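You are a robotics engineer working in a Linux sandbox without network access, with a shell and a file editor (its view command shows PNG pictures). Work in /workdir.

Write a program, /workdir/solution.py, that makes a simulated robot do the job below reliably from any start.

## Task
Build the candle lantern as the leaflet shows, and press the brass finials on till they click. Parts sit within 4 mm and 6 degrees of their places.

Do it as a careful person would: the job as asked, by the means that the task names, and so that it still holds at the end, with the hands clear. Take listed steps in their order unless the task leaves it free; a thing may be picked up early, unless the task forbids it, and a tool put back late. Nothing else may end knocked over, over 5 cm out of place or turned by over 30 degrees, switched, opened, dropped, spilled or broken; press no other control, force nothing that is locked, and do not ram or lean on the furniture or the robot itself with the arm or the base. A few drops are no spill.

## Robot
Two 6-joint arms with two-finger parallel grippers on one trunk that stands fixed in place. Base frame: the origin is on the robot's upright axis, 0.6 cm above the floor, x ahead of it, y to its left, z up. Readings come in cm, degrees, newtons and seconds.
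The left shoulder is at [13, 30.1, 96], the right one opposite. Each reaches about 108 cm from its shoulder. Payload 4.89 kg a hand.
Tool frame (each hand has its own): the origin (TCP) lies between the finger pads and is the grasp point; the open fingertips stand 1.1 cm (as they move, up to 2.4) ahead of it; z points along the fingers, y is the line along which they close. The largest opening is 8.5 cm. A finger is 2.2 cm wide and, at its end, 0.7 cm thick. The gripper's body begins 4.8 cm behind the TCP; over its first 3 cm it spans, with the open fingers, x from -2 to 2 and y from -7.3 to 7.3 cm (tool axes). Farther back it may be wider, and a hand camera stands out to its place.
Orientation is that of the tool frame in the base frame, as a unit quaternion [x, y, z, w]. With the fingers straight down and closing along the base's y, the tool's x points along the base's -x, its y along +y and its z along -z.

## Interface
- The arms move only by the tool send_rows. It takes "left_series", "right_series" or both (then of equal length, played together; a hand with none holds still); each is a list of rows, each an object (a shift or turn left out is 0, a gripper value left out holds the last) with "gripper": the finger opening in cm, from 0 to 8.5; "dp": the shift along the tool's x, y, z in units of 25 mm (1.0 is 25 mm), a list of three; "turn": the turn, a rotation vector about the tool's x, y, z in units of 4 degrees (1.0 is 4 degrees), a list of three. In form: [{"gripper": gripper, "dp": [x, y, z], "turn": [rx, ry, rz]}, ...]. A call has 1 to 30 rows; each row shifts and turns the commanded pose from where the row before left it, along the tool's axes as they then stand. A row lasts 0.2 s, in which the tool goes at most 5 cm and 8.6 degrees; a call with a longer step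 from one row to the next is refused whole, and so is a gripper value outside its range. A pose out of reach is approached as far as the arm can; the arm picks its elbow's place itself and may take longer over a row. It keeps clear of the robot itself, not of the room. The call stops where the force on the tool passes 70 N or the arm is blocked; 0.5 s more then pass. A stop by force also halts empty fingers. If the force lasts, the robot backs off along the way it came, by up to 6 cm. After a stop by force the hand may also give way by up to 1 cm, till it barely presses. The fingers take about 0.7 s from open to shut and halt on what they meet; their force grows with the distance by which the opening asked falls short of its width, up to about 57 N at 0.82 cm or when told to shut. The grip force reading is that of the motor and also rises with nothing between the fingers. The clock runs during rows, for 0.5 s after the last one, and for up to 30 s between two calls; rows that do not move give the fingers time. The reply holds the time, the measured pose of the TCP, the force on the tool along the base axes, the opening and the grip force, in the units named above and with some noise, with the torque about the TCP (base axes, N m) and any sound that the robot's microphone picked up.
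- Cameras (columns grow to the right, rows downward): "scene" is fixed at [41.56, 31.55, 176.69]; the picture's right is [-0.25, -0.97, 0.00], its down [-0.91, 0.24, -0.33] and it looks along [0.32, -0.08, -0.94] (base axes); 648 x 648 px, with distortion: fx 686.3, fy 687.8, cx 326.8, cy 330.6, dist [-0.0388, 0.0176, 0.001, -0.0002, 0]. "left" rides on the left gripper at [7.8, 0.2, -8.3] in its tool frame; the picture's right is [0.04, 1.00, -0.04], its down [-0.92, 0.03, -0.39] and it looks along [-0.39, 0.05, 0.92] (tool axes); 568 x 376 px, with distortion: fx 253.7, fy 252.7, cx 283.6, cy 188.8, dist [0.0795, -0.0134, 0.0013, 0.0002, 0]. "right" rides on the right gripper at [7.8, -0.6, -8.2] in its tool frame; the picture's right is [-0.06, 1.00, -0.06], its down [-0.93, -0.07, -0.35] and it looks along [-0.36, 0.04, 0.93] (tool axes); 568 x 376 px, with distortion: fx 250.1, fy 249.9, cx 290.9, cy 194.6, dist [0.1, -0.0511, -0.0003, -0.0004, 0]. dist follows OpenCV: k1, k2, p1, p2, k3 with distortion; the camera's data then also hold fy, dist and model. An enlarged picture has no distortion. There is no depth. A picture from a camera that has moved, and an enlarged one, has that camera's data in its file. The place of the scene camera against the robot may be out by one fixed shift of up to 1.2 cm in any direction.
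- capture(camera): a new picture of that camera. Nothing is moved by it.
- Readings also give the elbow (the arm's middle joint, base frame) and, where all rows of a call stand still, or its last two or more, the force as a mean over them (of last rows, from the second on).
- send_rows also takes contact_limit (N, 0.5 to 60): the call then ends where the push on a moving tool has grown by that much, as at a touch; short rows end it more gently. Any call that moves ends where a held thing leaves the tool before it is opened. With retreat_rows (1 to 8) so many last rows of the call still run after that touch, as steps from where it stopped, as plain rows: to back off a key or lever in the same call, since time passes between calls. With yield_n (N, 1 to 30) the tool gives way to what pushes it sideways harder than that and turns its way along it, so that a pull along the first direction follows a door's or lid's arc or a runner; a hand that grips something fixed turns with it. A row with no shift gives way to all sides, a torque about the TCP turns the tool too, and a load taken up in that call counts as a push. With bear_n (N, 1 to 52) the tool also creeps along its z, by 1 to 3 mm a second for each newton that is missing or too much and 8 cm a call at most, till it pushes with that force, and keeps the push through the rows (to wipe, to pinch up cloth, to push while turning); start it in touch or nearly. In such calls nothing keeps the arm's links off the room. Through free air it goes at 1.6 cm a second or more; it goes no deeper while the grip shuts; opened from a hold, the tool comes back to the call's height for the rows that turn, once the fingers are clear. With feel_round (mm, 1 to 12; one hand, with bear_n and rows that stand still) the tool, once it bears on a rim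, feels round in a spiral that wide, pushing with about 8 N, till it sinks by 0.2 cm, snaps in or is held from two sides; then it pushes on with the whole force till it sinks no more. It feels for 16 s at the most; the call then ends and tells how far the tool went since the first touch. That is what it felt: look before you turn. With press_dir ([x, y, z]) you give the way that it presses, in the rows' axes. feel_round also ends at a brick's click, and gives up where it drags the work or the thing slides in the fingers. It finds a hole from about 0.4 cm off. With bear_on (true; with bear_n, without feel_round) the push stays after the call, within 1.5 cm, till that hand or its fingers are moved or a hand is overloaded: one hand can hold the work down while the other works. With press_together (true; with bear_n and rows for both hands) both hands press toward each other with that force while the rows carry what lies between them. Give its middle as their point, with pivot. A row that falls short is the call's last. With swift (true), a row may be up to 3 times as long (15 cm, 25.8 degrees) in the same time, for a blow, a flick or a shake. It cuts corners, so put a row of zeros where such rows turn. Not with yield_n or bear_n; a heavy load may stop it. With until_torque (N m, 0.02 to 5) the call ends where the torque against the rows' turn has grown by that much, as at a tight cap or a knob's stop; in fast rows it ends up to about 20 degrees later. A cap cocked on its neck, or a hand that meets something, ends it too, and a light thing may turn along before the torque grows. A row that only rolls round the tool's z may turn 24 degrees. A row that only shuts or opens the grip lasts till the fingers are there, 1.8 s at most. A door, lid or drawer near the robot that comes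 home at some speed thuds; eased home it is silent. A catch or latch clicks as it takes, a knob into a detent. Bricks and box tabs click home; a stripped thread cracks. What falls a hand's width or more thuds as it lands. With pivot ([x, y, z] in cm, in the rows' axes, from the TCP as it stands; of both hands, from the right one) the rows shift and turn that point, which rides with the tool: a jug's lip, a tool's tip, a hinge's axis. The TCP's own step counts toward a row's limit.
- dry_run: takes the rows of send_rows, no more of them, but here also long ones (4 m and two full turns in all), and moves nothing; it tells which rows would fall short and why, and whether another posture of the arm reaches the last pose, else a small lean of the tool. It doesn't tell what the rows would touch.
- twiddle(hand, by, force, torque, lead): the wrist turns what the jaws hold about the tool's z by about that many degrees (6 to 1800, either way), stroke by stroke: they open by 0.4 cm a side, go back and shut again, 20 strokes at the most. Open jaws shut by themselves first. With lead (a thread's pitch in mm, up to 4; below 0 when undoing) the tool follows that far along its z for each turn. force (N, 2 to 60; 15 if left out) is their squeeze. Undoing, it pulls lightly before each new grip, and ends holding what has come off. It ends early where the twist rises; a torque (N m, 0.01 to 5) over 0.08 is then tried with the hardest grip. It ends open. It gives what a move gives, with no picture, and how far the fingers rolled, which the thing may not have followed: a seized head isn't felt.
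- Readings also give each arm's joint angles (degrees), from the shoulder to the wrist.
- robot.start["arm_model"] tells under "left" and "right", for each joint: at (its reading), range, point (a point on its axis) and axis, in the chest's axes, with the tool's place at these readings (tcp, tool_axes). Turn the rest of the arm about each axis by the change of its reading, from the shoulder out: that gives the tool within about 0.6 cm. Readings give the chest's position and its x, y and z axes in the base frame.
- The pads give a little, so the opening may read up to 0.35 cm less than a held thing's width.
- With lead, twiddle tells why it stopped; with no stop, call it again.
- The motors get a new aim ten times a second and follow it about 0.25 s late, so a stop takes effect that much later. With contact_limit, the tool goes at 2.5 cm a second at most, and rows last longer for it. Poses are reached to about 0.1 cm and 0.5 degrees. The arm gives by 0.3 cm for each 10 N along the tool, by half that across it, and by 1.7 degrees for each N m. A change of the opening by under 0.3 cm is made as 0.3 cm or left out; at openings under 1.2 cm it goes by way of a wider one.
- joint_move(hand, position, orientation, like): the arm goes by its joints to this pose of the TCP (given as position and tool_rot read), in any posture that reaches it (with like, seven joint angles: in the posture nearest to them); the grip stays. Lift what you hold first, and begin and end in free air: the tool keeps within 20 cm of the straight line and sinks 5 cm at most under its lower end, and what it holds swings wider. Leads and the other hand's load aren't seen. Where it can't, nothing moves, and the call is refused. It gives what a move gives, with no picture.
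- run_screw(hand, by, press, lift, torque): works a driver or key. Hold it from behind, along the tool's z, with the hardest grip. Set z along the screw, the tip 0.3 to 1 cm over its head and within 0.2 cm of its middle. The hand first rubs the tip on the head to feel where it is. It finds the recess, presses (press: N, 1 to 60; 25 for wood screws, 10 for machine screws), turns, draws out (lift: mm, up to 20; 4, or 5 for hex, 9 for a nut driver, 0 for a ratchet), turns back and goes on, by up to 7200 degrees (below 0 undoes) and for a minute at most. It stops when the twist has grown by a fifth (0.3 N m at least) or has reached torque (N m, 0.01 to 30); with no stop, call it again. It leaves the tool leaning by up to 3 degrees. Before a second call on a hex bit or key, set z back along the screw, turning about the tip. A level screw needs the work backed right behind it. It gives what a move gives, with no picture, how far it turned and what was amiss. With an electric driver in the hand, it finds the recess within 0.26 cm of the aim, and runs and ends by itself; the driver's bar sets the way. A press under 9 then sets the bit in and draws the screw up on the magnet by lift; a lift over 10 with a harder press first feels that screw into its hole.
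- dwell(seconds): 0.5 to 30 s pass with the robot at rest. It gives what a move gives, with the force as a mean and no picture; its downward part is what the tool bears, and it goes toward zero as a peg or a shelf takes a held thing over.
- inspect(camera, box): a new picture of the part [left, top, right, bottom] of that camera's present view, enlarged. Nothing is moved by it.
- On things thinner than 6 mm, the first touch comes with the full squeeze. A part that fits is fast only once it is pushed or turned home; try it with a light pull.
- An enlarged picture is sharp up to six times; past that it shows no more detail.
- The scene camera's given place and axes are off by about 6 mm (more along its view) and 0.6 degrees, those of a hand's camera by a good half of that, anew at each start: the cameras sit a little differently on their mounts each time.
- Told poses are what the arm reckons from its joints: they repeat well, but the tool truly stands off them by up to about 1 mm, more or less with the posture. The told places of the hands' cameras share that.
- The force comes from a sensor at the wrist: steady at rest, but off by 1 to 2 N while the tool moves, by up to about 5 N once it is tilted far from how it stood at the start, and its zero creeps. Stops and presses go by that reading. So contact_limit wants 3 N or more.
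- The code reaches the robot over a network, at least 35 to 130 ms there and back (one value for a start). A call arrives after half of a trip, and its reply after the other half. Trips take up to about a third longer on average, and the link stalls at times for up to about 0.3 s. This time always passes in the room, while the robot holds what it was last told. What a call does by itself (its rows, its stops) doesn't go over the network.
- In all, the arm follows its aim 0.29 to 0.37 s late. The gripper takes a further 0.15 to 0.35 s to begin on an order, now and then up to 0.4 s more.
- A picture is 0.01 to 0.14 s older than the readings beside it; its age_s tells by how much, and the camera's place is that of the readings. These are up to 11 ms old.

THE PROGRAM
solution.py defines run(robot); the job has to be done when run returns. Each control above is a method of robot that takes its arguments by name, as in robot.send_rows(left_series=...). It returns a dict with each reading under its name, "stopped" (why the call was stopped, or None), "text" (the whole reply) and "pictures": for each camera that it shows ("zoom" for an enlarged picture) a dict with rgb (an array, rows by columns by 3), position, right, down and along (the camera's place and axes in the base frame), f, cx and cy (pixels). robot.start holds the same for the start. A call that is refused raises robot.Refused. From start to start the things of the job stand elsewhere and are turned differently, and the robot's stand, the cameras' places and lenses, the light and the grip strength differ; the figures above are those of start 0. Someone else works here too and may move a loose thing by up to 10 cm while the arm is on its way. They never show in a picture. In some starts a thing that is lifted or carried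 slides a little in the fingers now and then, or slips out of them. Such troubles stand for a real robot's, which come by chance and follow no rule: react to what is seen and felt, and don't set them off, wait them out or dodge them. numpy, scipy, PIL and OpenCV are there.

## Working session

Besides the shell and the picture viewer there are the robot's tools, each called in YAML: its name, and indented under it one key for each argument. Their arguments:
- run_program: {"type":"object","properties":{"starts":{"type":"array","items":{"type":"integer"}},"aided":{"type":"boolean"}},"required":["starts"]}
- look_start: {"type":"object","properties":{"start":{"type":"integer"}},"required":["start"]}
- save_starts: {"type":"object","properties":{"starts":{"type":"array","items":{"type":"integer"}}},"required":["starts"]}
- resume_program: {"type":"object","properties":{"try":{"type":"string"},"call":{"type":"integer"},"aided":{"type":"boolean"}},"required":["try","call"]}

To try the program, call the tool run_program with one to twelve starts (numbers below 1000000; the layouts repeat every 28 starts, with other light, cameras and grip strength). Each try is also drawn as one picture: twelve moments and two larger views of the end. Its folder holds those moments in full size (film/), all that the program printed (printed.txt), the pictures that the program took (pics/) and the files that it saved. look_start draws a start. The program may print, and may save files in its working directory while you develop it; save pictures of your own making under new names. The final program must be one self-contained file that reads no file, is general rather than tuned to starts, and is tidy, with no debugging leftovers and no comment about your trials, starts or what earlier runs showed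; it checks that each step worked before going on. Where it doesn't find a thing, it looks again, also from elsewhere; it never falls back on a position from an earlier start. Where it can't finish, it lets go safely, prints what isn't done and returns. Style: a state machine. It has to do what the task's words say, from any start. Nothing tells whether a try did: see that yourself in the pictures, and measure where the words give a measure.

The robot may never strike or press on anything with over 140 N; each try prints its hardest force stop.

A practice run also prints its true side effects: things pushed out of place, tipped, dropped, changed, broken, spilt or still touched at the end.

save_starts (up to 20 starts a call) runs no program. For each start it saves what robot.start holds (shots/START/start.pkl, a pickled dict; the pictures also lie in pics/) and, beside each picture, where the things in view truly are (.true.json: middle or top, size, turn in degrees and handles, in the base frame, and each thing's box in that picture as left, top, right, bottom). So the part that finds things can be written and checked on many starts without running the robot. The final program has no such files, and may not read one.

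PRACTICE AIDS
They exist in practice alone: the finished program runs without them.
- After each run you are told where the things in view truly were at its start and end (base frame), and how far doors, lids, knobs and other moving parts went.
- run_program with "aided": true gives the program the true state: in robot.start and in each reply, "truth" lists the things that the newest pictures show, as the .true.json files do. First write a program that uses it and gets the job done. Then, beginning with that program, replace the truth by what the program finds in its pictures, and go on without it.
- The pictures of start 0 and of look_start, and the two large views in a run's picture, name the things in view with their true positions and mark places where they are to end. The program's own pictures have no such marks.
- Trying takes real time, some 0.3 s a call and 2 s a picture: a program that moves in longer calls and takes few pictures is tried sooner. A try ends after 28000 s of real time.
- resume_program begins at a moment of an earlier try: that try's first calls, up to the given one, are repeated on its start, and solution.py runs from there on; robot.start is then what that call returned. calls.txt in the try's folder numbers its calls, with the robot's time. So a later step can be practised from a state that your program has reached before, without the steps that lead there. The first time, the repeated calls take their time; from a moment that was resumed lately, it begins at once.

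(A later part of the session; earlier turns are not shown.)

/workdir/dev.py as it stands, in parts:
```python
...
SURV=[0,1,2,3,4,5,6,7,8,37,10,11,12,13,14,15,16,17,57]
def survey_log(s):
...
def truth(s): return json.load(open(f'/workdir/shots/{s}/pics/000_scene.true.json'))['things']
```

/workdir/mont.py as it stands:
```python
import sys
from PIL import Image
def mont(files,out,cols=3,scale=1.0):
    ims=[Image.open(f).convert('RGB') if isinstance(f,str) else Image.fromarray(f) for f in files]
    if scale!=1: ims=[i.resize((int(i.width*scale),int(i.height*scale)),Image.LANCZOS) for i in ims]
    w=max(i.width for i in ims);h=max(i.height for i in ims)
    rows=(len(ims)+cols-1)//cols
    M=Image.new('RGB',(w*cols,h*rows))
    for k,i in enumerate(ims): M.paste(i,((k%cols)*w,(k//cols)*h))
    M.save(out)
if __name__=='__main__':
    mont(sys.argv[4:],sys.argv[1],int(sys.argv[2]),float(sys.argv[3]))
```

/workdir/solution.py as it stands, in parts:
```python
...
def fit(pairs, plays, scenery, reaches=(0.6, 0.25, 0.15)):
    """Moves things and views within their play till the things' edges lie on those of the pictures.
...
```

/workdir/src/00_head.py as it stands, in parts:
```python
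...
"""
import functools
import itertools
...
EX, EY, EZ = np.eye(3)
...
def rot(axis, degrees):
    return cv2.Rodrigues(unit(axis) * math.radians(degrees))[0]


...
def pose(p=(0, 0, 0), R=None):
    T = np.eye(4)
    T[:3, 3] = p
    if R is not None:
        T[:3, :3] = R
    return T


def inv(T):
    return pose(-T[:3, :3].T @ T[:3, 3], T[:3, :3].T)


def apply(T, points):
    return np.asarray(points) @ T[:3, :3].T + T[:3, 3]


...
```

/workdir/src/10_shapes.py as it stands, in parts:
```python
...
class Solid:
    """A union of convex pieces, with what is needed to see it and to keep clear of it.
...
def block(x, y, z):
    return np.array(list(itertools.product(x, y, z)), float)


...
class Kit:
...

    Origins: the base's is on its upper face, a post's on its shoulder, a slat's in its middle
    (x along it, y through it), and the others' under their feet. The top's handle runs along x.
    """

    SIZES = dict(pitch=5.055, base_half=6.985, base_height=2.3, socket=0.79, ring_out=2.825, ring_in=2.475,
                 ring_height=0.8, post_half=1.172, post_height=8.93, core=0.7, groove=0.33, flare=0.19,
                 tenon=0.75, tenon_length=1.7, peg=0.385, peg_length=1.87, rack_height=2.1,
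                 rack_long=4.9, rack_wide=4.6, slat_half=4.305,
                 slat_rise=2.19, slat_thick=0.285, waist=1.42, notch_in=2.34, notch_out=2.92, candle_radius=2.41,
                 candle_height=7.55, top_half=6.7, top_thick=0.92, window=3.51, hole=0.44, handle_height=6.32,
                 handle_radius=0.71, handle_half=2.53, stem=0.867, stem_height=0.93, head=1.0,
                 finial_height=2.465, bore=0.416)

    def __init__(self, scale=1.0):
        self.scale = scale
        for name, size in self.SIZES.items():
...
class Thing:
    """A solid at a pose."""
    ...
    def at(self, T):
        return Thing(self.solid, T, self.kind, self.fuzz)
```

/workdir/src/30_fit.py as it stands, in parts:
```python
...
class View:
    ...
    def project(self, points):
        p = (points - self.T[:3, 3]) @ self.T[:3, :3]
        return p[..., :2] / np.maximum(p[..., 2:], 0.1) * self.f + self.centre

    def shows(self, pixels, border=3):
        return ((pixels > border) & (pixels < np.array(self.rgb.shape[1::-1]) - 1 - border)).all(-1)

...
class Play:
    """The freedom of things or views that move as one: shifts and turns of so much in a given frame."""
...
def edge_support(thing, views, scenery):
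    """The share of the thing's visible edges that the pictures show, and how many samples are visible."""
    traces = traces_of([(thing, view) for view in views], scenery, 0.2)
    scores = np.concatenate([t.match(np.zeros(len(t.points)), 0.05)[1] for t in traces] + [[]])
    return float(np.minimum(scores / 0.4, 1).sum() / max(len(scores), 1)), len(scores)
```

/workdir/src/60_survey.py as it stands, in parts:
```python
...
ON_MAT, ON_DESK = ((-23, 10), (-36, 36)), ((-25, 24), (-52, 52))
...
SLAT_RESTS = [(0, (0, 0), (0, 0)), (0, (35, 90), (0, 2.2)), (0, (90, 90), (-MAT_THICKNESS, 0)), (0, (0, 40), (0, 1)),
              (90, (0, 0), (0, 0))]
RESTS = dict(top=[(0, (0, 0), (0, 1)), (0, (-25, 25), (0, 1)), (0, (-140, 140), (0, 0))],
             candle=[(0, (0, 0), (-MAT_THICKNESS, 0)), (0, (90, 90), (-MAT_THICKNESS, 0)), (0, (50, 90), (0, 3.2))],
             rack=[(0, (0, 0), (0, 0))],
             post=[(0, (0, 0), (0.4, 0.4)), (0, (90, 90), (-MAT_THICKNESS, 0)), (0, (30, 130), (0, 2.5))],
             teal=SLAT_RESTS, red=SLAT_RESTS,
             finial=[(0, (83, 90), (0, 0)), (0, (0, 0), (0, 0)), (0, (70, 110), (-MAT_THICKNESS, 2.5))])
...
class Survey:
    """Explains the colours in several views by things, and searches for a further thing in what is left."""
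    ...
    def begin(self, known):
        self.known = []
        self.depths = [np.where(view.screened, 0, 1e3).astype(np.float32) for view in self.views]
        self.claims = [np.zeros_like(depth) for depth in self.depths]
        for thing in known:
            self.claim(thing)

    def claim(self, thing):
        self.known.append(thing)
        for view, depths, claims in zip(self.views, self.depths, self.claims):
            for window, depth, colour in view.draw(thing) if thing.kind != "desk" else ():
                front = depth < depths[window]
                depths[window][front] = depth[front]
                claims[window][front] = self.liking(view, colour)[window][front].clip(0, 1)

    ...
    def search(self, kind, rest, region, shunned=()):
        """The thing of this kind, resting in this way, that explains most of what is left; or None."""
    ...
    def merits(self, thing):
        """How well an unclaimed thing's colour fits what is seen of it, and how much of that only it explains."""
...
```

```bash
cd /workdir && sed -i 's/rack_long=4.9, rack_wide=4.6/rack_long=5.05, rack_wide=4.66/' src/10_shapes.py && cat >> src/60_survey.py <<'EOF'

    def complete(self, wanted):
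        """Finds as many as it can of the wanted kinds, on the mat and in their usual rests first."""
        given, found = list(self.known), []
        for region, choice, kind in itertools.product((ON_MAT, ON_DESK), range(len(SLAT_RESTS)), SEARCH_ORDER):
            shunned = []
            while len(shunned) < 4 and choice < len(RESTS[kind[0]]):
                missing = collections.Counter(wanted) - collections.Counter(t.kind for t in found)
                guesses = self.guess([k for k in kind for _ in range(missing[k])], choice, region, shunned)
                if not guesses:
                    break
                for thing in guesses:
                    settle(thing, self.views, self.known, loosely=choice > 0)
                for thing in guesses:
                    (found if self.confirms(thing) else shunned).append(thing)
                self.begin(given + found)
        return found

    def guess(self, kinds, choice, region, shunned):
        """Claims the things of these kinds that the colours suggest."""
        guesses = []
        while kinds:
            kind = max(kinds, key=kinds.count)
            thing = self.search(kind, RESTS[kind][choice], region, shunned)
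            if thing is None or self.merits(thing)[1] < 0.2:
                kinds = [k for k in kinds if k != kind]
            else:
                kinds.remove(kind)
                guesses.append(thing)
                self.claim(thing)
        return guesses

    def confirms(self, thing):
        """Whether a claimed thing has the right edges and colour. If not, its claim is given up."""
        self.begin([t for t in self.known if t is not thing])
        support, count = edge_support(thing, self.views, self.known)
        colour, alone = self.merits(thing)
        thing.dbg = (round(support, 2), count, round(colour, 2), round(alone, 2))
        if support < 0.62 or count < 40 or alone < 0.25:
            print("   reject", thing.kind, thing.dbg, (inv(self.cell.mat) @ thing.T)[:3, 3].round(1))
            return False
        self.claim(thing)
        return True


SEARCH_ORDER = (("top",), ("candle",), ("post",), ("rack",), ("teal", "red"), ("finial",))


def settle(thing, views, scenery, loosely):
    """Fits a roughly placed thing by its edges, trying the turns that its colour does not tell apart."""
    upright = thing.T[2, 2] > 0.9
    turns = dict(top=(0, 90), rack=(0, 90), post=(0, 30, 60) if upright else (0, 180),
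                 finial=(0,) if upright else (0, 180, 40, -40, 140, -140)).get(thing.kind, (0,))
    views = [view for view in views if view.shows(view.project(thing.middle), -20)]
    others, results = [t for t in scenery if t is not thing], []
    for turn in turns:
        middle = pose(thing.middle)
        trial = thing.at(middle @ pose(R=rot(EZ, turn)) @ inv(middle) @ thing.T)
        tilt = 4 if loosely or not upright else 0.5
        fit([(trial, view) for view in views], [Play([trial], (0.4, 0.4, 0.1 * tilt), (tilt, tilt, 12), middle)], others)
        support, count = edge_support(trial, views, others)
        results.append((support * count / (count + 10), trial.T))
    thing.T = max(results, key=lambda result: result[0])[1]
EOF
sed -i 's/^import functools/import collections\nimport functools/' src/00_head.py
cat > tmp/det.py <<'EOF'
from dev import *
KIND={'grooved post':'post','teal slat':'teal','red slat':'red','pillar candle':'candle','lantern top':'top','brass finial':'finial'}
WANT=['top','candle','rack']+['post','teal','red','finial']*4
def board(w,h): return Solid([(block((-w/2,w/2),(0,h),(-0.2,0)),"")],spacing=0.8)
def detect(s):
    cell,V=survey_log(s);t=np.radians(58.4)
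    up=np.array([np.cos(t),0,np.sin(t)]);F=cell.mat@pose((12.5,0,0.1),np.column_stack([-EY,up,np.cross(-EY,up)]))
    L=Thing(board(42,29.7),F);vs=V['all']+V['leaflet']+V['tile'][1:2]
    fit([(L,v) for v in vs],[Play([L],(2,2,0.1),(0,.5,.5),pose(F[:3,3],cell.mat[:3,:3]))],[cell.base],(5,1.5,.6,.3))
    views=V['survey']+V['tile'];t0=time.time()
    S=Survey(cell,views,[cell.base,L]);found=S.complete(WANT)
    out=[]
    for t in truth(s):
        c=[f for f in found if f.kind==KIND[t['name']]]
        e=min([np.linalg.norm(f.middle-t['centre']) for f in c]+[99])
        if e>.2: out.append((t['name'],round(e,2),apply(inv(cell.mat),t['centre']).round(1).tolist()))
    print(s,'n',len(found),'t',round(time.time()-t0,1),out,{k:np.min([f.dbg for f in found if f.kind==k],0)[[0,3]].tolist() for k in dict.fromkeys(f.kind for f in found)},flush=True)
    return cell,V,found,L
if __name__=='__main__':
  for s in (list(map(int,sys.argv[1:])) or SURV):
    cell,V,found,L=detect(s)
    pickle.dump(([(f.kind,f.T) for f in found],L.T),open(f'tmp/found{s}.pkl','wb'))
EOF
./py tmp/det.py 0 1 2 3 4 5 6 7 8 > tmp/o1.txt & ./py tmp/det.py 37 10 11 12 13 14 15 16 17 57 > tmp/o2.txt; wait; cat tmp/o1.txt tmp/o2.txt | sed "s/'//g"
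```

```text
   reject post (0.21, 761, 0.68, 0.68) [-27.3   0.5   2.1]
   reject post (0.14, 398, 0.65, 0.65) [-23.1  28.9   2.1]
   reject post (0.14, 703, 0.72, 0.72) [-27.8  -0.9   2.1]
   reject post (0.09, 213, 0.71, 0.71) [-23.8  31.1   2.1]
   reject rack (0.38, 335, 0.36, 0.36) [-0.1 24.8 -0. ]
   reject rack (0.31, 292, 0.35, 0.34) [ 1.3 25.6 -0. ]
   reject rack (0.41, 344, 0.42, 0.41) [-0.1 26.8  0. ]
   reject post (0.16, 667, 0.42, 0.42) [-23.7 -29.9   0.7]
   reject post (0.12, 436, 0.6, 0.6) [-29.1  33.8   0.9]
   reject post (0.11, 344, 0.61, 0.57) [-26.1  34.1   1.2]
   reject post (0.31, 380, 0.54, 0.54) [-24.8  34.9  -0.2]
   reject post (0.18, 845, 0.53, 0.53) [-25.2  -0.7   2.9]
   reject post (0.12, 476, 0.57, 0.57) [-28.4  23.6   2.2]
   reject post (0.19, 912, 0.58, 0.58) [-29.1  -2.8   2.8]
   reject post (0.1, 461, 0.59, 0.59) [-27.4  23.6   4.1]
   reject post (0.44, 482, 0.82, 0.82) [10.1 41.7  2.1]
   reject post (0.3, 559, 0.79, 0.79) [ 7.7 43.1  2.1]
   reject post (0.39, 448, 0.84, 0.82) [ 9.6 40.7  2.1]
   reject post (0.3, 600, 0.77, 0.77) [ 8.4 43.5  2. ]
   reject post (0.27, 548, 0.78, 0.78) [13.5 41.7  0.7]
   reject post (0.16, 835, 0.61, 0.61) [-28.2  -4.2   1.3]
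   reject post (0.24, 493, 0.78, 0.78) [14.5 42.   0.3]
   reject post (0.3, 541, 0.8, 0.8) [ 5.  48.2  0.7]
   reject post (0.28, 562, 0.78, 0.77) [12.5 41.2  2.6]
   reject post (0.29, 432, 0.78, 0.78) [11.6 49.3  0.6]
   reject post (0.3, 548, 0.79, 0.79) [12.5 38.9  0.7]
   reject post (0.25, 498, 0.76, 0.76) [13.5 43.9  3.5]
0 n 17 t 22.1 [(grooved post, np.float64(5.76), [3.8, 22.7, 6.5]), (grooved post, np.float64(5.79), [-2.4, 22.7, 6.5]), (pillar candle, np.float64(0.42), [5.5, 14.2, 3.7]), (brass finial, np.float64(0.21), [-2.3, 15.6, 1.0])] {top: [0.85, 0.87], candle: [0.84, 0.64], post: [0.8, 0.29], teal: [0.86, 0.77], red: [0.87, 0.7], finial: [0.84, 0.42], rack: [0.63, 0.4]}
   reject post (0.28, 1042, 0.58, 0.52) [ 8.2 16.9  2.1]
   reject post (0.27, 756, 0.56, 0.29) [ 7.5 17.9  2.1]
   reject post (0.3, 1033, 0.58, 0.44) [ 9.1 16.5  2.1]
   reject post (0.26, 1091, 0.5, 0.49) [ 6.7 16.9  2.1]
   reject rack (0.32, 404, 0.34, 0.33) [-1.6 24.6 -0. ]
   reject rack (0.58, 326, 0.62, 0.61) [ 0.1 26.8  0. ]
   reject rack (0.36, 318, 0.38, 0.38) [-1.8 27.3 -0. ]
   reject teal (0.28, 687, 0.65, 0.65) [  3.7 -28.5   2.2]
   reject red (0.26, 494, 0.82, 0.58) [ -7.4 -29.2   2.2]
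   reject teal (0.28, 530, 0.75, 0.75) [ -3.  -28.7   2.2]
   reject red (0.3, 647, 0.69, 0.69) [  0.2 -28.8   2.2]
   reject teal (0.3, 632, 0.8, 0.8) [-10.9  25.7   2.1]
   reject red (0.27, 480, 0.67, 0.67) [ -7.6 -31.3   2.2]
   reject teal (0.21, 559, 0.61, 0.61) [-12.6 -28.7   2.2]
   reject red (0.18, 580, 0.77, 0.77) [-14.3  26.1   2.2]
   reject post (0.44, 913, 0.55, 0.32) [15.3 13.8  1. ]
   reject post (0.33, 752, 0.34, 0.26) [16.5 16.6  0.5]
   reject red (0.36, 276, 0.86, 0.85) [ -7.8 -29.    1.3]
   reject red (0.2, 395, 0.78, 0.75) [ -2.  -30.7   1.7]
   reject red (0.3, 528, 0.55, 0.37) [-10.1 -28.9   2.1]
   reject red (0.21, 457, 0.68, 0.39) [ -1.8 -28.    1.8]
   reject red (0.2, 303, 0.7, 0.69) [ -5.6 -29.8   1.4]
   reject post (0.26, 967, 0.5, 0.45) [ 7.  20.9  2.1]
   reject post (0.25, 1122, 0.59, 0.53) [ 7.  19.1  1.7]
   reject post (0.2, 673, 0.47, 0.47) [-25.6 -14.2   3. ]
   reject post (0.34, 982, 0.53, 0.44) [12.7 13.6  4.2]
   reject red (0.24, 282, 0.78, 0.77) [ -1.2 -29.6  -0.5]
   reject red (0.29, 237, 0.8, 0.8) [ -6.5 -29.3   0.8]
   reject red (0.59, 312, 0.77, 0.76) [ -5.9 -29.3  -0.1]
   reject red (0.32, 307, 0.76, 0.75) [ -4.8 -29.7  -0.9]
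   reject red (0.52, 565, 0.82, 0.67) [ -6.2 -28.9   1.9]
   reject red (0.37, 598, 0.69, 0.51) [ -6.6 -28.1   2.6]
   reject red (0.36, 562, 0.68, 0.55) [ -5.7 -28.5   3.1]
   reject red (0.4, 546, 0.53, 0.44) [ -5.7 -28.    1.9]
   reject red (0.26, 476, 0.81, 0.74) [ -6.2 -27.5   4.3]
   reject red (0.33, 382, 0.65, 0.5) [ -5.9 -28.7   4.1]
   reject red (0.32, 386, 0.67, 0.6) [ -6.1 -26.4   3.3]
   reject red (0.31, 429, 0.58, 0.42) [ -6.5 -29.4   5. ]
   reject post (0.26, 988, 0.57, 0.53) [ 7.8 16.9  2.1]
   reject post (0.31, 410, 0.76, 0.76) [ 4.4 42.3  2.1]
   reject post (0.28, 1053, 0.54, 0.53) [ 7.3 18.3  2.1]
   reject post (0.32, 436, 0.74, 0.74) [ 5.8 44.3  2.1]
   reject rack (0.57, 334, 0.62, 0.61) [ 0.1 25.8  0. ]
   reject rack (0.42, 340, 0.56, 0.56) [-1.3 25.9  0. ]
   reject rack (0.26, 351, 0.23, 0.22) [-2.4 24.9 -0. ]
   reject red (0.14, 508, 0.71, 0.69) [ -5.9 -29.3   2.2]
   reject red (0.27, 487, 0.72, 0.59) [ -6.5 -28.2   2.2]
   reject red (0.29, 393, 0.78, 0.49) [ -7.2 -29.7   2.2]
   reject post (0.44, 984, 0.52, 0.43) [ 6.5 19.   0.3]
   reject post (0.26, 507, 0.72, 0.72) [ 8.4 42.6  0.3]
   reject post (0.3, 1059, 0.49, 0.48) [ 5.9 21.   5.6]
   reject post (0.37, 486, 0.77, 0.77) [ 2.5 47.7  1.4]
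   reject post (0.35, 1049, 0.56, 0.45) [ 6.5 18.7  2.1]
   reject post (0.29, 483, 0.7, 0.7) [ 2.7 48.7  2.4]
1 n 16 t 34.8 [(grooved post, np.float64(6.21), [3.8, 29.1, 6.7]), (grooved post, np.float64(6.22), [3.8, 23.2, 6.7]), (teal slat, np.float64(0.39), [-12.4, -28.8, 1.2]), (red slat, np.float64(0.25), [0.8, -28.8, 2.0]), (red slat, np.float64(0.67), [-14.3, 26.2, 1.2])] {top: [0.82, 0.84], candle: [0.97, 0.74], post: [0.85, 0.31], finial: [0.82, 0.31], teal: [0.67, 0.72], red: [0.73, 0.58]}
   reject post (0.26, 672, 0.48, 0.48) [-24.5 -33.4   2.1]
   reject post (0.15, 223, 0.89, 0.89) [-24.2  27.2   2.2]
   reject post (0.31, 699, 0.29, 0.29) [-24.3 -31.    2.2]
   reject post (0.37, 252, 0.8, 0.8) [-25.1  25.9   2.2]
   reject rack (0.44, 367, 0.58, 0.56) [-0.2 25.9 -0. ]
   reject rack (0.36, 432, 0.36, 0.35) [-2.1 26.2  0. ]
   reject post (0.22, 661, 0.55, 0.55) [-28.9 -29.6   1.6]
   reject post (0.25, 757, 0.57, 0.57) [-24.9 -29.6   5.9]
   reject post (0.24, 737, 0.53, 0.53) [-27.7 -28.4   4.9]
   reject post (0.24, 727, 0.59, 0.59) [-23.5 -37.4   3.7]
   reject post (0.2, 325, 0.72, 0.72) [-26.  -35.1   2.1]
   reject post (0.34, 664, 0.46, 0.46) [-25.1 -32.4   2.2]
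   reject post (0.18, 252, 0.57, 0.57) [25.3 42.2  2.2]
   reject post (0.31, 578, 0.65, 0.65) [-28.1  -1.4   2.2]
   reject post (0.23, 708, 0.62, 0.62) [-24.9 -39.8   0.4]
   reject post (0.24, 747, 0.57, 0.57) [-28.7 -30.4  -0.3]
   reject post (0.22, 738, 0.59, 0.59) [-29.8 -30.7   1.3]
   reject post (0.26, 661, 0.62, 0.62) [-24.7 -41.3   1.2]
   reject post (0.24, 774, 0.6, 0.6) [-28.  -30.5   1.4]
   reject post (0.26, 565, 0.71, 0.71) [-24.  -42.7   2.9]
   reject post (0.24, 655, 0.62, 0.62) [-23.8 -39.1   3.4]
   reject post (0.24, 668, 0.57, 0.57) [-28.8 -30.2   1.5]
2 n 18 t 24.8 [(grooved post, np.float64(6.01), [4.0, 24.0, 6.9]), (teal slat, np.float64(0.24), [-7.0, -29.7, 2.4]), (teal slat, np.float64(0.21), [3.1, -29.8, 2.4]), (teal slat, np.float64(0.25), [-3.6, -29.8, 2.4]), (red slat, np.float64(0.31), [-0.3, -29.7, 2.4]), (pillar candle, np.float64(0.45), [-4.3, 14.4, 4.0])] {top: [0.85, 0.65], candle: [0.93, 0.51], post: [0.82, 0.64], teal: [0.86, 0.83], red: [0.82, 0.72], finial: [0.83, 0.59], rack: [0.68, 0.71]}
   reject post (0.34, 674, 0.5, 0.5) [-26.8 -32.2   2.1]
   reject post (0.33, 297, 0.67, 0.67) [-26.5  24.6   2.1]
   reject post (0.35, 731, 0.47, 0.47) [-25.8 -32.2   2.1]
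   reject post (0.09, 305, 0.83, 0.83) [-26.7  26.4   2.1]
   reject rack (0.61, 443, 0.65, 0.64) [-0.1 25.8 -0. ]
   reject rack (0.34, 392, 0.45, 0.44) [ 0.3 24.6 -0. ]
   reject finial (0.75, 397, 0.21, 0.21) [-11.9   8.6   1. ]
   reject candle (0.53, 409, 0.27, 0.26) [-4.5 22.5  0.3]
   reject candle (0.4, 292, 0.24, 0.23) [ 2.4 26.5  1.1]
   reject post (0.19, 513, 0.55, 0.55) [-23.8  19.1   0.3]
   reject candle (0.58, 279, 0.25, 0.24) [ 0.6 27.7  1.7]
   reject post (0.25, 900, 0.26, 0.26) [-26.8 -29.8   1.8]
   reject post (0.15, 451, 0.71, 0.71) [-29.7  21.    6.1]
   reject post (0.11, 405, 0.74, 0.74) [-26.8  30.9   4.7]
   reject post (0.19, 852, 0.39, 0.39) [-28.8 -29.6   3.7]
   reject candle (0.35, 188, 0.28, 0.28) [-3.4 41.5 -1.1]
   reject candle (0.36, 177, 0.2, 0.2) [-3.6 43.2 -1.1]
   reject post (0.22, 429, 0.82, 0.82) [24.6 36.   2.1]
   reject post (0.35, 653, 0.55, 0.55) [-27.  -32.7   2.1]
   reject post (0.29, 582, 0.63, 0.63) [-27.1 -34.3   2.1]
   reject post (0.18, 492, 0.75, 0.75) [23.6 36.5  2.1]
   reject rack (0.56, 452, 0.6, 0.59) [ 0.4 25.3 -0. ]
   reject rack (0.43, 400, 0.33, 0.32) [ 1.4 24.1 -0. ]
   reject post (0.23, 873, 0.64, 0.64) [-29.4  -3.3   1.4]
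   reject post (0.13, 678, 0.71, 0.71) [-26.8 -41.9  -0. ]
   reject post (0.21, 857, 0.74, 0.74) [-34.5  -3.2   1.1]
   reject post (0.16, 732, 0.69, 0.69) [-28.1 -40.5   0.4]
   reject post (0.24, 761, 0.76, 0.76) [-34.4  -2.7   4.6]
   reject post (0.24, 643, 0.72, 0.72) [-27.6 -33.6   1. ]
   reject post (0.18, 633, 0.77, 0.77) [-29.1 -38.    1.2]
   reject post (0.24, 845, 0.71, 0.71) [-24.9  -0.6   0.3]
3 n 16 t 26.3 [(grooved post, np.float64(6.09), [3.8, 28.4, 6.4]), (grooved post, np.float64(6.07), [3.8, 22.7, 6.4]), (teal slat, np.float64(0.21), [-6.7, -28.2, 2.1]), (teal slat, np.float64(0.25), [-3.5, -28.1, 2.1]), (red slat, np.float64(0.26), [-0.3, -28.2, 2.1]), (brass finial, np.float64(0.25), [-11.9, -5.3, 0.9])] {top: [0.82, 0.82], post: [0.84, 0.42], teal: [0.76, 0.78], red: [0.78, 0.65], finial: [0.86, 0.46], candle: [1.0, 0.41]}
   reject candle (0.3, 288, 0.7, 0.7) [-16.9  26.7  -0.1]
   reject rack (0.62, 345, 0.57, 0.55) [-1.5 26.2  0. ]
   reject candle (0.32, 297, 0.49, 0.49) [-18.1  31.4   1.8]
   reject candle (0.3, 287, 0.55, 0.55) [-13.9  27.6   2.2]
   reject candle (0.33, 305, 0.54, 0.54) [-14.7  25.6   5.7]
   reject candle (0.32, 265, 0.56, 0.56) [-21.3  25.4   2.1]
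   reject candle (0.35, 300, 0.48, 0.48) [-18.2  31.3   2.7]
   reject candle (0.35, 295, 0.49, 0.49) [-16.8  23.4   2.7]
4 n 19 t 13.3 [(grooved post, np.float64(0.2), [4.0, 29.7, 6.8]), (grooved post, np.float64(0.24), [-2.5, 29.7, 6.8]), (teal slat, np.float64(0.3), [-7.3, -29.6, 2.3]), (red slat, np.float64(0.29), [-3.9, -29.6, 2.3]), (red slat, np.float64(0.25), [-10.6, -29.5, 2.3]), (brass finial, np.float64(0.23), [7.2, 17.0, 1.1])] {top: [0.83, 0.84], post: [0.86, 0.59], rack: [0.81, 0.77], teal: [0.71, 0.8], red: [0.84, 0.68], finial: [0.82, 0.73], candle: [0.98, 0.76]}
   reject top (0.52, 1343, 0.77, 0.77) [-12.7 -15.7   0.8]
   reject top (0.43, 1373, 0.67, 0.67) [-12.1 -15.7   0.4]
   reject top (0.36, 1321, 0.6, 0.6) [-13.  -16.4   0.2]
   reject top (0.34, 1363, 0.48, 0.48) [-13.1 -14.9   0.1]
   reject post (0.22, 496, 0.87, 0.87) [-23.5 -35.1   2. ]
   reject post (0.27, 511, 0.72, 0.72) [-24.7 -32.    2. ]
   reject post (0.28, 586, 0.45, 0.45) [-26.8 -28.7   2.1]
   reject post (0.22, 384, 0.81, 0.81) [-23.4 -33.5   2. ]
   reject post (0.25, 699, 0.45, 0.45) [-23.9 -30.7   2.1]
   reject post (0.14, 655, 0.43, 0.43) [-24.  -1.   2.]
   reject post (0.19, 653, 0.73, 0.73) [-24.  -41.2   0.8]
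   reject post (0.22, 416, 0.66, 0.66) [-25.  -38.6   1.3]
   reject post (0.22, 585, 0.5, 0.48) [-23.9 -34.4   0.6]
   reject post (0.3, 522, 0.78, 0.78) [-23.7 -35.3   1.1]
   reject post (0.16, 568, 0.78, 0.77) [-24.7 -39.4   0.5]
   reject post (0.19, 647, 0.59, 0.59) [-29.4 -27.4   1.7]
   reject post (0.18, 635, 0.75, 0.75) [-24.    1.5   2.4]
   reject post (0.2, 547, 0.68, 0.67) [-22.9 -39.1   3. ]
   reject post (0.31, 637, 0.68, 0.68) [-23.4  -0.8   1. ]
   reject post (0.19, 606, 0.41, 0.41) [-28.8 -24.9   2.1]
   reject post (0.2, 500, 0.84, 0.84) [-23.7 -35.1   2.1]
   reject post (0.3, 596, 0.48, 0.48) [-24.2 -31.2   2.1]
   reject post (0.11, 281, 0.82, 0.82) [-22.9 -39.4   2.1]
   reject post (0.09, 287, 0.86, 0.86) [-23.4 -38.6   2.1]
   reject post (0.24, 570, 0.67, 0.67) [-23.4 -33.4   2.1]
   reject post (0.13, 480, 0.72, 0.72) [-27.2  -1.    2.1]
   reject post (0.16, 559, 0.83, 0.83) [-26.3 -38.5   0.2]
   reject post (0.18, 613, 0.65, 0.65) [-25.1   3.3   1. ]
   reject post (0.19, 655, 0.63, 0.63) [-28.9 -28.6  -0.5]
   reject post (0.18, 466, 0.79, 0.77) [-24.6 -41.7   0. ]
   reject post (0.21, 619, 0.76, 0.76) [-26.2 -34.9   0.3]
   reject post (0.19, 522, 0.61, 0.61) [-28.5  -6.4   0.8]
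   reject post (0.2, 584, 0.74, 0.74) [-23.8 -40.2   1.3]
   reject post (0.22, 562, 0.79, 0.79) [-28.1   2.1   3.1]
   reject post (0.23, 569, 0.87, 0.87) [-33.4 -26.8   1.3]
   reject post (0.19, 516, 0.72, 0.72) [-23.3 -40.1   2.3]
   reject post (0.19, 696, 0.6, 0.6) [-24.1 -33.2   1.2]
   reject post (0.21, 638, 0.73, 0.73) [-25.2  -5.    2.4]
5 n 16 t 25.9 [(grooved post, np.float64(6.01), [3.7, 28.5, 6.5]), (grooved post, np.float64(8.3), [3.8, 22.8, 6.5]), (grooved post, np.float64(5.7), [-2.4, 22.8, 6.5]), (red slat, np.float64(0.36), [2.9, -28.0, 2.2]), (red slat, np.float64(0.3), [-10.0, -28.1, 2.2]), (red slat, np.float64(0.23), [-8.6, 25.7, 2.2]), (red slat, np.float64(0.33), [-6.7, -28.1, 2.2]), (teal slat, np.float64(0.23), [-13.2, 24.1, 2.2]), (teal slat, np.float64(0.33), [-3.5, -28.1, 2.2]), (teal slat, np.float64(0.49), [-0.4, -28.1, 2.2]), (teal slat, np.float64(0.24), [7.6, -27.5, 2.2]), (brass finial, np.float64(0.75), [-6.2, 9.4, 1.3])] {candle: [0.98, 0.8], post: [0.87, 0.64], rack: [0.71, 0.49], teal: [0.86, 0.83], red: [0.85, 0.71], finial: [0.75, 0.29], top: [0.81, 0.8]}
   reject post (0.22, 240, 0.84, 0.84) [-26.7 -33.    2.1]
   reject post (0.16, 185, 0.85, 0.85) [-25.9 -36.3   2.1]
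   reject post (0.08, 300, 0.89, 0.89) [-25.6 -34.7   2.1]
   reject post (0.15, 323, 0.87, 0.87) [-25.7 -33.    2.1]
   reject rack (0.58, 312, 0.7, 0.68) [ 0.2 24.6  0. ]
   reject post (0.16, 315, 0.91, 0.91) [-27.6 -32.4   3.5]
   reject post (0.24, 662, 0.67, 0.67) [-33.   -3.1   3.6]
   reject post (0.17, 586, 0.64, 0.64) [-30.   -2.5   4. ]
   reject post (0.25, 315, 0.9, 0.9) [-24.8 -31.6   2.3]
   reject post (0.37, 509, 0.65, 0.65) [ 8.9 41.8  2.1]
   reject post (0.37, 466, 0.64, 0.64) [ 9.8 43.1  2. ]
   reject post (0.25, 492, 0.64, 0.64) [-28.6  -1.1   2.1]
   reject post (0.43, 494, 0.64, 0.64) [ 8.8 40.8  2. ]
   reject rack (0.58, 312, 0.7, 0.68) [ 0.2 24.6  0. ]
   reject rack (0.45, 253, 0.62, 0.61) [ 1.6 25.5  0. ]
   reject post (0.3, 486, 0.63, 0.63) [12.1 42.6 -0. ]
   reject post (0.3, 549, 0.67, 0.67) [10.9 39.9  0.6]
   reject post (0.28, 637, 0.64, 0.64) [-33.4  -3.9   1.5]
   reject post (0.12, 845, 0.35, 0.35) [-27.6  -1.9  -0.3]
   reject post (0.31, 531, 0.67, 0.67) [10.1 38.9  3. ]
   reject post (0.28, 528, 0.66, 0.66) [ 6.7 45.3  5.3]
   reject post (0.2, 615, 0.58, 0.58) [-26.3  -5.7   8.4]
   reject post (0.18, 633, 0.57, 0.57) [-24.3  -5.4   2.6]
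6 n 17 t 20.5 [(grooved post, np.float64(5.64), [3.8, 22.6, 6.4]), (brass finial, np.float64(0.4), [8.3, 20.6, 1.0])] {top: [0.82, 0.81], candle: [0.93, 0.57], post: [0.83, 0.52], teal: [0.81, 0.83], red: [0.82, 0.67], finial: [0.75, 0.5]}
   reject post (0.25, 717, 0.58, 0.58) [-26.9  -2.7   2.2]
   reject post (0.33, 718, 0.43, 0.43) [-27.3 -21.5   2.1]
   reject post (0.36, 297, 0.66, 0.66) [-24.1  23.6   2.1]
< truncated lines 214-246 >
..., 0.85], candle: [0.97, 0.59], post: [0.85, 0.4], teal: [0.89, 0.82], red: [0.83, 0.66], finial: [0.87, 0.65], rack: [0.63, 0.51]}
   reject post (0.26, 264, 0.79, 0.79) [-25.8 -33.1   2.1]
   reject post (0.33, 552, 0.31, 0.31) [-24.6 -22.3   2.2]
   reject rack (0.42, 420, 0.72, 0.68) [ 0.3 26.8  0. ]
   reject rack (0.59, 380, 0.79, 0.75) [ 1.6 26.6  0. ]
   reject rack (0.41, 419, 0.69, 0.65) [-0.2 27.8  0. ]
   reject rack (0.4, 469, 0.61, 0.58) [-0.6 26.3  0. ]
   reject rack (0.33, 436, 0.39, 0.37) [-2.  27.4 -0. ]
   reject rack (0.34, 353, 0.58, 0.55) [ 1.5 25.7  0. ]
8 n 18 t 14.9 [] {top: [0.83, 0.85], candle: [0.98, 0.58], post: [0.81, 0.27], teal: [0.9, 0.79], red: [0.89, 0.69], finial: [0.84, 0.59]}
   reject red (0.55, 614, 0.68, 0.53) [  0.7 -30.2   2.3]
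   reject red (0.44, 822, 0.54, 0.54) [  0.  -31.    2.3]
   reject red (0.59, 577, 0.3, 0.27) [  1.3 -30.    0.1]
   reject red (0.47, 655, 0.45, 0.29) [  1.  -29.6   1.4]
   reject red (0.45, 624, 0.32, 0.2) [  0.8 -31.    1.1]
   reject red (0.45, 608, 0.38, 0.2) [ -0.1 -29.7   1.9]
   reject red (0.49, 579, 0.34, 0.26) [  1.1 -30.3   0.6]
37 n 19 t 19.4 [(grooved post, np.float64(0.82), [-2.6, 24.0, 6.8]), (red slat, np.float64(0.25), [-12.0, -29.7, 2.2])] {top: [0.84, 0.73], candle: [0.9, 0.52], post: [0.66, 0.51], rack: [0.72, 0.63], teal: [0.87, 0.78], red: [0.8, 0.56], finial: [0.87, 0.51]}
10 n 19 t 10.4 [(brass finial, np.float64(0.21), [9.2, 23.1, 0.9]), (brass finial, np.float64(0.22), [-10.3, 12.4, 0.9])] {top: [0.84, 0.79], candle: [0.98, 0.6], post: [0.84, 0.66], rack: [0.76, 0.83], teal: [0.9, 0.86], red: [0.87, 0.71], finial: [0.82, 0.67]}
   reject post (0.58, 1019, 0.2, 0.2) [ 4.6 23.4  2.1]
   reject post (0.65, 706, 0.25, 0.25) [ 4.5 29.2  2.1]
   reject post (0.36, 252, 0.7, 0.7) [-25.  -31.3   2.1]
   reject post (0.31, 145, 0.73, 0.73) [-24.6 -32.3   2.1]
   reject post (0.34, 304, 0.55, 0.55) [-23.8 -28.    3.1]
   reject post (0.21, 269, 0.77, 0.77) [-23.5 -35.8   3.2]
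   reject post (0.29, 261, 0.68, 0.68) [-24.3 -28.6   3.4]
   reject post (0.33, 311, 0.57, 0.57) [-23.  -35.4   8.2]
   reject post (0.21, 459, 0.75, 0.75) [ 6.8 45.3  2.1]
   reject post (0.23, 429, 0.74, 0.74) [ 6.  45.7  2.1]
   reject post (0.28, 302, 0.75, 0.75) [ 5.4 46.5  2.1]
   reject post (0.22, 402, 0.77, 0.77) [ 7.7 45.6  2. ]
   reject post (0.38, 432, 0.81, 0.81) [10.7 45.7  0.8]
   reject post (0.31, 427, 0.8, 0.8) [ 3.1 49.3 -0.1]
   reject post (0.38, 426, 0.8, 0.8) [ 9.  45.7  1.9]
   reject post (0.38, 420, 0.8, 0.8) [ 1.1 49.4  1.9]
   reject post (0.38, 432, 0.81, 0.81) [10.2 45.1  1.9]
   reject post (0.39, 424, 0.81, 0.81) [ 9.6 44.4  3.4]
   reject post (0.4, 428, 0.8, 0.8) [ 1.3 49.6  1.3]
11 n 18 t 20.0 [(grooved post, np.float64(5.72), [3.8, 28.4, 6.4]), (grooved post, np.float64(0.2), [3.8, 22.7, 6.4]), (red slat, np.float64(0.2), [-0.3, -28.1, 2.1]), (brass finial, np.float64(0.56), [-8.9, 18.4, 1.2])] {top: [0.85, 0.75], candle: [0.97, 0.73], post: [0.81, 0.36], rack: [0.67, 0.74], teal: [0.88, 0.79], red: [0.87, 0.68], finial: [0.75, 0.36]}
   reject post (0.2, 637, 0.79, 0.79) [-27.4 -21.    2. ]
   reject post (0.18, 586, 0.81, 0.81) [-27.  -19.6   2. ]
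   reject post (0.21, 731, 0.74, 0.74) [-25.1 -19.8   2. ]
   reject post (0.19, 729, 0.74, 0.74) [-25.7 -20.9   2. ]
   reject post (0.54, 236, 0.19, 0.19) [ 7.3 30.7 -0.4]
   reject post (0.17, 681, 0.76, 0.76) [-27.8 -23.5   6.4]
   reject post (0.15, 729, 0.71, 0.71) [-25.1 -23.4   5.5]
   reject post (0.15, 690, 0.78, 0.78) [-25.  -16.3   3.8]
   reject post (0.15, 750, 0.7, 0.7) [-25.4 -24.5   3.2]
   reject post (0.19, 545, 0.79, 0.79) [-27.7 -20.7   2. ]
   reject post (0.19, 576, 0.82, 0.82) [-27.4 -19.4   2. ]
   reject post (0.21, 653, 0.81, 0.81) [-25.9 -18.8   2. ]
   reject post (0.18, 687, 0.79, 0.79) [-26.4 -20.4   2. ]
   reject post (0.34, 799, 0.57, 0.57) [-24.7 -10.9  -0.6]
   reject post (0.2, 764, 0.68, 0.68) [-23.8 -14.3   0.9]
   reject post (0.29, 792, 0.51, 0.51) [-24.7 -13.8  -0.6]
   reject post (0.23, 510, 0.79, 0.79) [-23.7  -6.8   1.4]
   reject post (0.15, 742, 0.75, 0.75) [-28.3 -22.2   5.8]
   reject post (0.17, 710, 0.74, 0.74) [-27.5 -22.3   7.2]
   reject post (0.19, 809, 0.59, 0.59) [-23.6 -13.1   4.4]
   reject post (0.15, 784, 0.75, 0.75) [-26.9 -23.4   7.2]
12 n 18 t 22.2 [(grooved post, np.float64(5.51), [3.9, 27.9, 6.3]), (grooved post, np.float64(0.22), [-2.2, 22.2, 6.3]), (teal slat, np.float64(0.23), [6.0, -28.0, 2.0]), (teal slat, np.float64(0.35), [-3.5, -27.9, 2.0]), (red slat, np.float64(0.28), [2.8, -28.0, 2.0]), (red slat, np.float64(0.25), [-0.3, -27.9, 2.0]), (red slat, np.float64(0.35), [-6.7, -28.0, 2.0]), (red slat, np.float64(0.3), [-9.9, -27.9, 2.0]), (pillar candle, np.float64(0.2), [0.8, 12.1, 3.5]), (brass finial, np.float64(0.29), [-9.0, 10.9, 1.1])] {top: [0.85, 0.73], candle: [0.99, 0.61], post: [0.85, 0.65], rack: [0.74, 0.75], teal: [0.85, 0.83], red: [0.81, 0.74], finial: [0.71, 0.39]}
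   reject post (0.29, 812, 0.5, 0.5) [-26.6 -30.1   2.1]
   reject post (0.27, 682, 0.64, 0.64) [-27.6 -31.6   2.1]
13 n 19 t 12.4 [(grooved post, np.float64(0.24), [3.8, 23.4, 6.6]), (grooved post, np.float64(0.26), [-2.5, 29.3, 6.6]), (grooved post, np.float64(0.21), [-2.5, 23.4, 6.6]), (teal slat, np.float64(0.23), [-13.8, 26.1, 2.2]), (red slat, np.float64(0.27), [-10.2, 25.1, 2.2])] {top: [0.83, 0.74], candle: [0.92, 0.46], post: [0.83, 0.53], rack: [0.79, 0.79], teal: [0.85, 0.85], red: [0.85, 0.7], finial: [0.85, 0.53]}
   reject rack (0.57, 429, 0.82, 0.78) [-0.2 25.9  0. ]
   reject candle (0.37, 307, 0.25, 0.19) [ 0.9 21.1  1.8]
   reject candle (0.37, 274, 0.25, 0.2) [-4.1 25.7  1.3]
   reject candle (0.42, 100, 0.32, 0.32) [10.9 37.9  1.6]
   reject rack (0.43, 364, 0.83, 0.79) [ 1.4 25.7  0. ]
   reject rack (0.33, 266, 0.75, 0.72) [-0.6 26.3 -0. ]
   reject rack (0.39, 353, 0.69, 0.65) [-1. 25.  0.]
   reject rack (0.49, 390, 0.65, 0.59) [-1.9 25.4  0.1]
14 n 18 t 15.0 [(grooved post, np.float64(0.23), [3.8, 22.7, 6.4]), (grooved post, np.float64(0.24), [-2.5, 28.4, 6.4]), (pillar candle, np.float64(0.4), [8.1, 34.3, 3.6]), (brass finial, np.float64(0.22), [-10.7, 17.6, 0.9])] {top: [0.83, 0.74], post: [0.84, 0.35], teal: [0.85, 0.78], red: [0.87, 0.67], finial: [0.87, 0.72], candle: [0.91, 0.36]}
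   reject top (0.59, 1339, 0.67, 0.67) [-11.3 -13.9   0.4]
   reject top (0.39, 1308, 0.62, 0.62) [-11.4 -14.6   0.5]
   reject top (0.44, 1355, 0.55, 0.55) [-10.5 -13.6   0.9]
   reject top (0.31, 1331, 0.41, 0.41) [-10.2 -14.5   0.2]
   reject post (0.21, 842, 0.28, 0.25) [-22.3 -24.5   2. ]
   reject post (0.27, 490, 0.4, 0.4) [-22.5  15.9   2. ]
   reject post (0.25, 768, 0.13, 0.13) [-21.9 -27.4   2. ]
   reject post (0.32, 367, 0.47, 0.47) [-22.5  14.7   2. ]
   reject post (0.21, 882, 0.28, 0.28) [-21.3 -24.9   2. ]
   reject post (0.29, 565, 0.38, 0.38) [-22.8  -2.9   2.1]
   reject post (0.18, 542, 0.49, 0.49) [-23.    9.5   0.7]
   reject post (0.23, 511, 0.73, 0.73) [-31.8  -7.    0.6]
   reject post (0.28, 876, 0.28, 0.28) [-27.5 -19.7   0.2]
   reject post (0.24, 772, 0.34, 0.34) [-27.2 -21.8   1.4]
   reject post (0.3, 534, 0.63, 0.63) [-24.6  -3.6  -0.5]
   reject post (0.22, 467, 0.56, 0.56) [-23.4  18.8   2.1]
   reject post (0.21, 454, 0.58, 0.58) [-24.4   9.6   2.9]
   reject post (0.2, 771, 0.37, 0.37) [-20.9 -29.4   3.9]
   reject post (0.26, 569, 0.51, 0.51) [-23.   -8.8   2.8]
   reject post (0.21, 581, 0.42, 0.42) [-22.4   8.    1.3]
   reject post (0.26, 713, 0.42, 0.42) [-21.8 -22.2   4. ]
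   reject post (0.27, 373, 0.72, 0.72) [-21.4  -5.3   2.9]
   reject candle (0.39, 222, 0.54, 0.54) [17.  26.8 -1.1]
   reject candle (0.42, 224, 0.52, 0.52) [16.1 26.9 -0.4]
   reject candle (0.36, 212, 0.44, 0.44) [18.2 26.8 -1.1]
   reject candle (0.33, 227, 0.43, 0.43) [15.2 27.2 -0. ]
   reject post (0.22, 886, 0.29, 0.29) [-21.9 -24.8   2. ]
   reject post (0.15, 325, 0.78, 0.77) [20.9 20.2  2. ]
   reject post (0.35, 422, 0.42, 0.42) [ -7.3 -44.1   2. ]
   reject post (0.21, 375, 0.72, 0.71) [20.  20.5  2. ]
   reject post (0.21, 840, 0.29, 0.25) [-21.9 -24.    2. ]
   reject post (0.23, 769, 0.19, 0.19) [-22.1 -26.7   2. ]
   reject post (0.19, 451, 0.63, 0.63) [-25.6  19.1   0.2]
   reject post (0.41, 252, 0.76, 0.76) [27.4 19.5 -1.3]
   reject post (0.28, 854, 0.29, 0.29) [-25.3 -30.2   0.1]
   reject post (0.2, 514, 0.71, 0.71) [-31.3  -7.8   0.1]
   reject post (0.24, 476, 0.58, 0.58) [-23.5  10.    1.9]
   reject post (0.41, 256, 0.78, 0.77) [20.1 19.3 -1.3]
   reject post (0.16, 454, 0.65, 0.65) [-24.2   9.7   2.5]
   reject post (0.21, 691, 0.35, 0.35) [-23.5 -20.8   3.6]
   reject post (0.16, 292, 0.81, 0.8) [19.2 19.9  1.6]
   reject post (0.22, 475, 0.54, 0.54) [-22.9  18.9   3. ]
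   reject post (0.23, 718, 0.32, 0.32) [-27.5 -21.    3.4]
   reject post (0.18, 340, 0.77, 0.77) [17.7 20.5  6.1]
15 n 16 t 31.8 [(grooved post, np.float64(5.69), [3.8, 28.1, 6.3]), (grooved post, np.float64(8.29), [-2.3, 28.0, 6.3]), (grooved post, np.float64(6.05), [-2.3, 22.5, 6.3]), (teal slat, np.float64(0.21), [-0.2, -27.6, 2.1]), (red slat, np.float64(0.2), [-6.5, -27.6, 2.1])] {post: [0.87, 0.33], rack: [0.72, 0.38], teal: [0.85, 0.84], red: [0.86, 0.7], finial: [0.83, 0.67], top: [0.87, 0.75], candle: [1.0, 0.6]}
   reject post (0.33, 806, 0.46, 0.46) [-26.2 -21.    2.1]
   reject post (0.39, 765, 0.47, 0.47) [-26.5 -19.4   2.1]
   reject post (0.32, 733, 0.44, 0.44) [-25.2 -20.2   2.1]
   reject post (0.32, 784, 0.35, 0.35) [-25.5 -22.1   2.1]
   reject post (0.21, 863, 0.66, 0.66) [-31.1 -31.8   0. ]
   reject post (0.13, 794, 0.55, 0.55) [-23.6 -36.5   1.5]
   reject post (0.21, 892, 0.56, 0.56) [-26.4 -35.    0.9]
   reject post (0.39, 215, 0.19, 0.19) [ 7.3 31.  -0. ]
   reject post (0.24, 881, 0.54, 0.54) [-32.9 -20.6   1.8]
   reject post (0.2, 721, 0.58, 0.58) [-32.9 -20.2   7.9]
   reject post (0.24, 877, 0.52, 0.52) [-33.1 -20.2   3.1]
   reject post (0.27, 599, 0.66, 0.66) [-24.5 -22.3   3.7]
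   reject post (0.35, 789, 0.46, 0.46) [-26.4 -20.3   2.1]
   reject post (0.37, 783, 0.41, 0.41) [-26.7 -21.7   2.1]
   reject post (0.33, 755, 0.42, 0.42) [-26.3 -19.4   2.1]
   reject post (0.31, 808, 0.4, 0.4) [-25.9 -21.5   2.1]
   reject post (0.16, 846, 0.79, 0.79) [-28.4 -39.3  -0.3]
   reject post (0.19, 763, 0.73, 0.73) [-31.5 -29.6   0.7]
   reject post (0.14, 894, 0.62, 0.62) [-33.1 -34.4  -0. ]
   reject post (0.2, 814, 0.78, 0.78) [-28.3 -42.1  -0.2]
   reject post (0.17, 831, 0.61, 0.61) [-26.2 -40.6   2.3]
   reject post (0.19, 732, 0.76, 0.76) [-29.3 -39.2   1.6]
   reject post (0.17, 874, 0.66, 0.66) [-26.9 -37.4   2.2]
   reject post (0.16, 872, 0.64, 0.64) [-32.5 -32.9   1. ]
16 n 18 t 28.0 [(grooved post, np.float64(5.57), [3.9, 28.8, 6.6]), (grooved post, np.float64(0.27), [3.9, 22.9, 6.6]), (grooved post, np.float64(0.24), [-2.3, 28.8, 6.6]), (grooved post, np.float64(0.24), [-2.4, 23.0, 6.6]), (teal slat, np.float64(0.22), [-13.8, 28.1, 2.2]), (teal slat, np.float64(0.24), [-8.6, 25.9, 2.2]), (pillar candle, np.float64(0.22), [-15.2, 18.8, 3.7]), (brass finial, np.float64(0.22), [-9.7, 18.9, 1.0])] {top: [0.85, 0.82], candle: [0.95, 0.63], post: [0.85, 0.46], rack: [0.77, 0.68], teal: [0.82, 0.82], red: [0.89, 0.59], finial: [0.77, 0.63]}
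   reject post (0.19, 698, 0.6, 0.6) [-26.2   5.9   2.1]
   reject post (0.12, 458, 0.76, 0.76) [-26.6   0.5   2.1]
   reject post (0.28, 537, 0.73, 0.73) [-25.9 -14.6   2.1]
   reject post (0.24, 392, 0.81, 0.81) [-27.8   2.2   2.1]
   reject post (0.2, 777, 0.45, 0.45) [-25.3   8.3   2.1]
   reject post (0.19, 703, 0.55, 0.55) [-24.1   3.    2.1]
   reject post (0.17, 850, 0.5, 0.5) [-24.2   1.8   0.9]
   reject post (0.21, 596, 0.85, 0.85) [-25.9   1.    7.2]
   reject post (0.25, 569, 0.47, 0.47) [-27.1 -16.5   3.8]
   reject post (0.15, 823, 0.56, 0.56) [-25.4  -0.1   2.2]
   reject post (0.28, 655, 0.49, 0.49) [-26.7  -5.9   0.8]
   reject post (0.19, 550, 0.62, 0.62) [-29.1 -13.1   5.6]
   reject post (0.21, 403, 0.85, 0.85) [-28.8   1.2   2.1]
   reject post (0.31, 448, 0.72, 0.72) [-26.2 -15.7   2.1]
   reject post (0.18, 483, 0.52, 0.52) [-25.2   6.7   2.1]
   reject post (0.29, 476, 0.79, 0.79) [-29.1   3.3   2.1]
   reject post (0.13, 417, 0.83, 0.83) [-28.5  -1.    2.1]
   reject post (0.29, 484, 0.79, 0.79) [-26.7 -13.9   2.1]
   reject post (0.22, 906, 0.53, 0.53) [-25.1  -0.   -0.8]
   reject post (0.13, 626, 0.74, 0.74) [-27.3  -3.6   0.6]
   reject post (0.18, 557, 0.61, 0.61) [-24.6 -29.   -0. ]
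   reject post (0.16, 781, 0.58, 0.58) [-25.3   7.7   1.5]
   reject post (0.33, 683, 0.53, 0.53) [-25.1 -17.5  -0.8]
   reject post (0.21, 652, 0.7, 0.7) [-30.7   0.6   0.3]
   reject post (0.2, 712, 0.72, 0.72) [-29.6  -1.2   2.3]
   reject post (0.19, 845, 0.54, 0.54) [-25.3   9.5   1.5]
   reject post (0.26, 635, 0.59, 0.59) [-25.4 -18.9   4.5]
   reject post (0.24, 592, 0.72, 0.72) [-26.  -10.5   3.9]
   reject post (0.26, 570, 0.79, 0.78) [-33.    1.2   1.3]
   reject post (0.19, 534, 0.81, 0.81) [-33.1  -1.    6.1]
17 n 16 t 21.9 [(grooved post, np.float64(6.16), [3.7, 28.5, 6.4]), (grooved post, np.float64(8.4), [3.7, 22.8, 6.4]), (grooved post, np.float64(5.75), [-2.4, 22.8, 6.4]), (red slat, np.float64(0.31), [-14.0, 27.1, 2.0]), (teal slat, np.float64(0.29), [-9.9, 27.4, 2.0]), (lantern top, np.float64(0.53), [-13.1, -13.5, 4.3]), (brass finial, np.float64(0.76), [-3.1, 32.3, 0.9])] {top: [0.7, 0.86], candle: [0.96, 0.71], post: [0.86, 0.55], rack: [0.63, 0.48], teal: [0.87, 0.79], red: [0.9, 0.63], finial: [0.76, 0.53]}
   reject post (0.27, 1043, 0.39, 0.39) [ 8.  18.3  2.1]
   reject post (0.25, 875, 0.44, 0.43) [ 7.6 17.9  2.1]
   reject post (0.29, 1026, 0.49, 0.43) [ 9.  17.2  2. ]
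   reject rack (0.42, 425, 0.63, 0.61) [-0.1 24.8  0. ]
   reject rack (0.31, 249, 0.72, 0.69) [ 0.8 26.7 -0. ]
   reject rack (0.53, 317, 0.72, 0.7) [ 0.1 27.5  0. ]
   reject rack (0.3, 363, 0.53, 0.51) [-1.  25.6  0. ]
   reject teal (0.22, 599, 0.77, 0.77) [  4.4 -28.8   2.2]
   reject red (0.26, 525, 0.82, 0.66) [ -7.  -28.6   2.2]
   reject teal (0.23, 512, 0.77, 0.77) [ -2.9 -29.    2.2]
   reject red (0.24, 518, 0.67, 0.67) [  0.2 -28.5   2.2]
   reject teal (0.17, 638, 0.83, 0.82) [-12.3 -28.7   2.2]
   reject red (0.24, 592, 0.71, 0.71) [ -9.3 -28.4   2.2]
   reject teal (0.49, 638, 0.63, 0.63) [-9.3 26.1  2.2]
   reject red (0.25, 532, 0.6, 0.6) [ -6.3 -30.1   2.2]
   reject red (0.57, 284, 0.85, 0.57) [ -6.8 -28.9   2. ]
   reject red (0.25, 235, 0.67, 0.65) [ -1.3 -28.5   0.3]
   reject rack (0.34, 371, 0.71, 0.69) [-0.1 26.1  0. ]
   reject rack (0.58, 410, 0.63, 0.6) [-0.9 25.5  0. ]
   reject rack (0.35, 311, 0.76, 0.72) [ 0.9 27.1 -0. ]
   reject rack (0.35, 424, 0.43, 0.42) [-1.7 24.9 -0. ]
57 n 18 t 20.6 [(lantern top, np.float64(0.72), [-12.0, -15.0, 4.6])] {top: [0.63, 0.83], candle: [0.97, 0.7], post: [0.85, 0.34], finial: [0.84, 0.73], teal: [0.87, 0.9], red: [0.82, 0.69]}
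```

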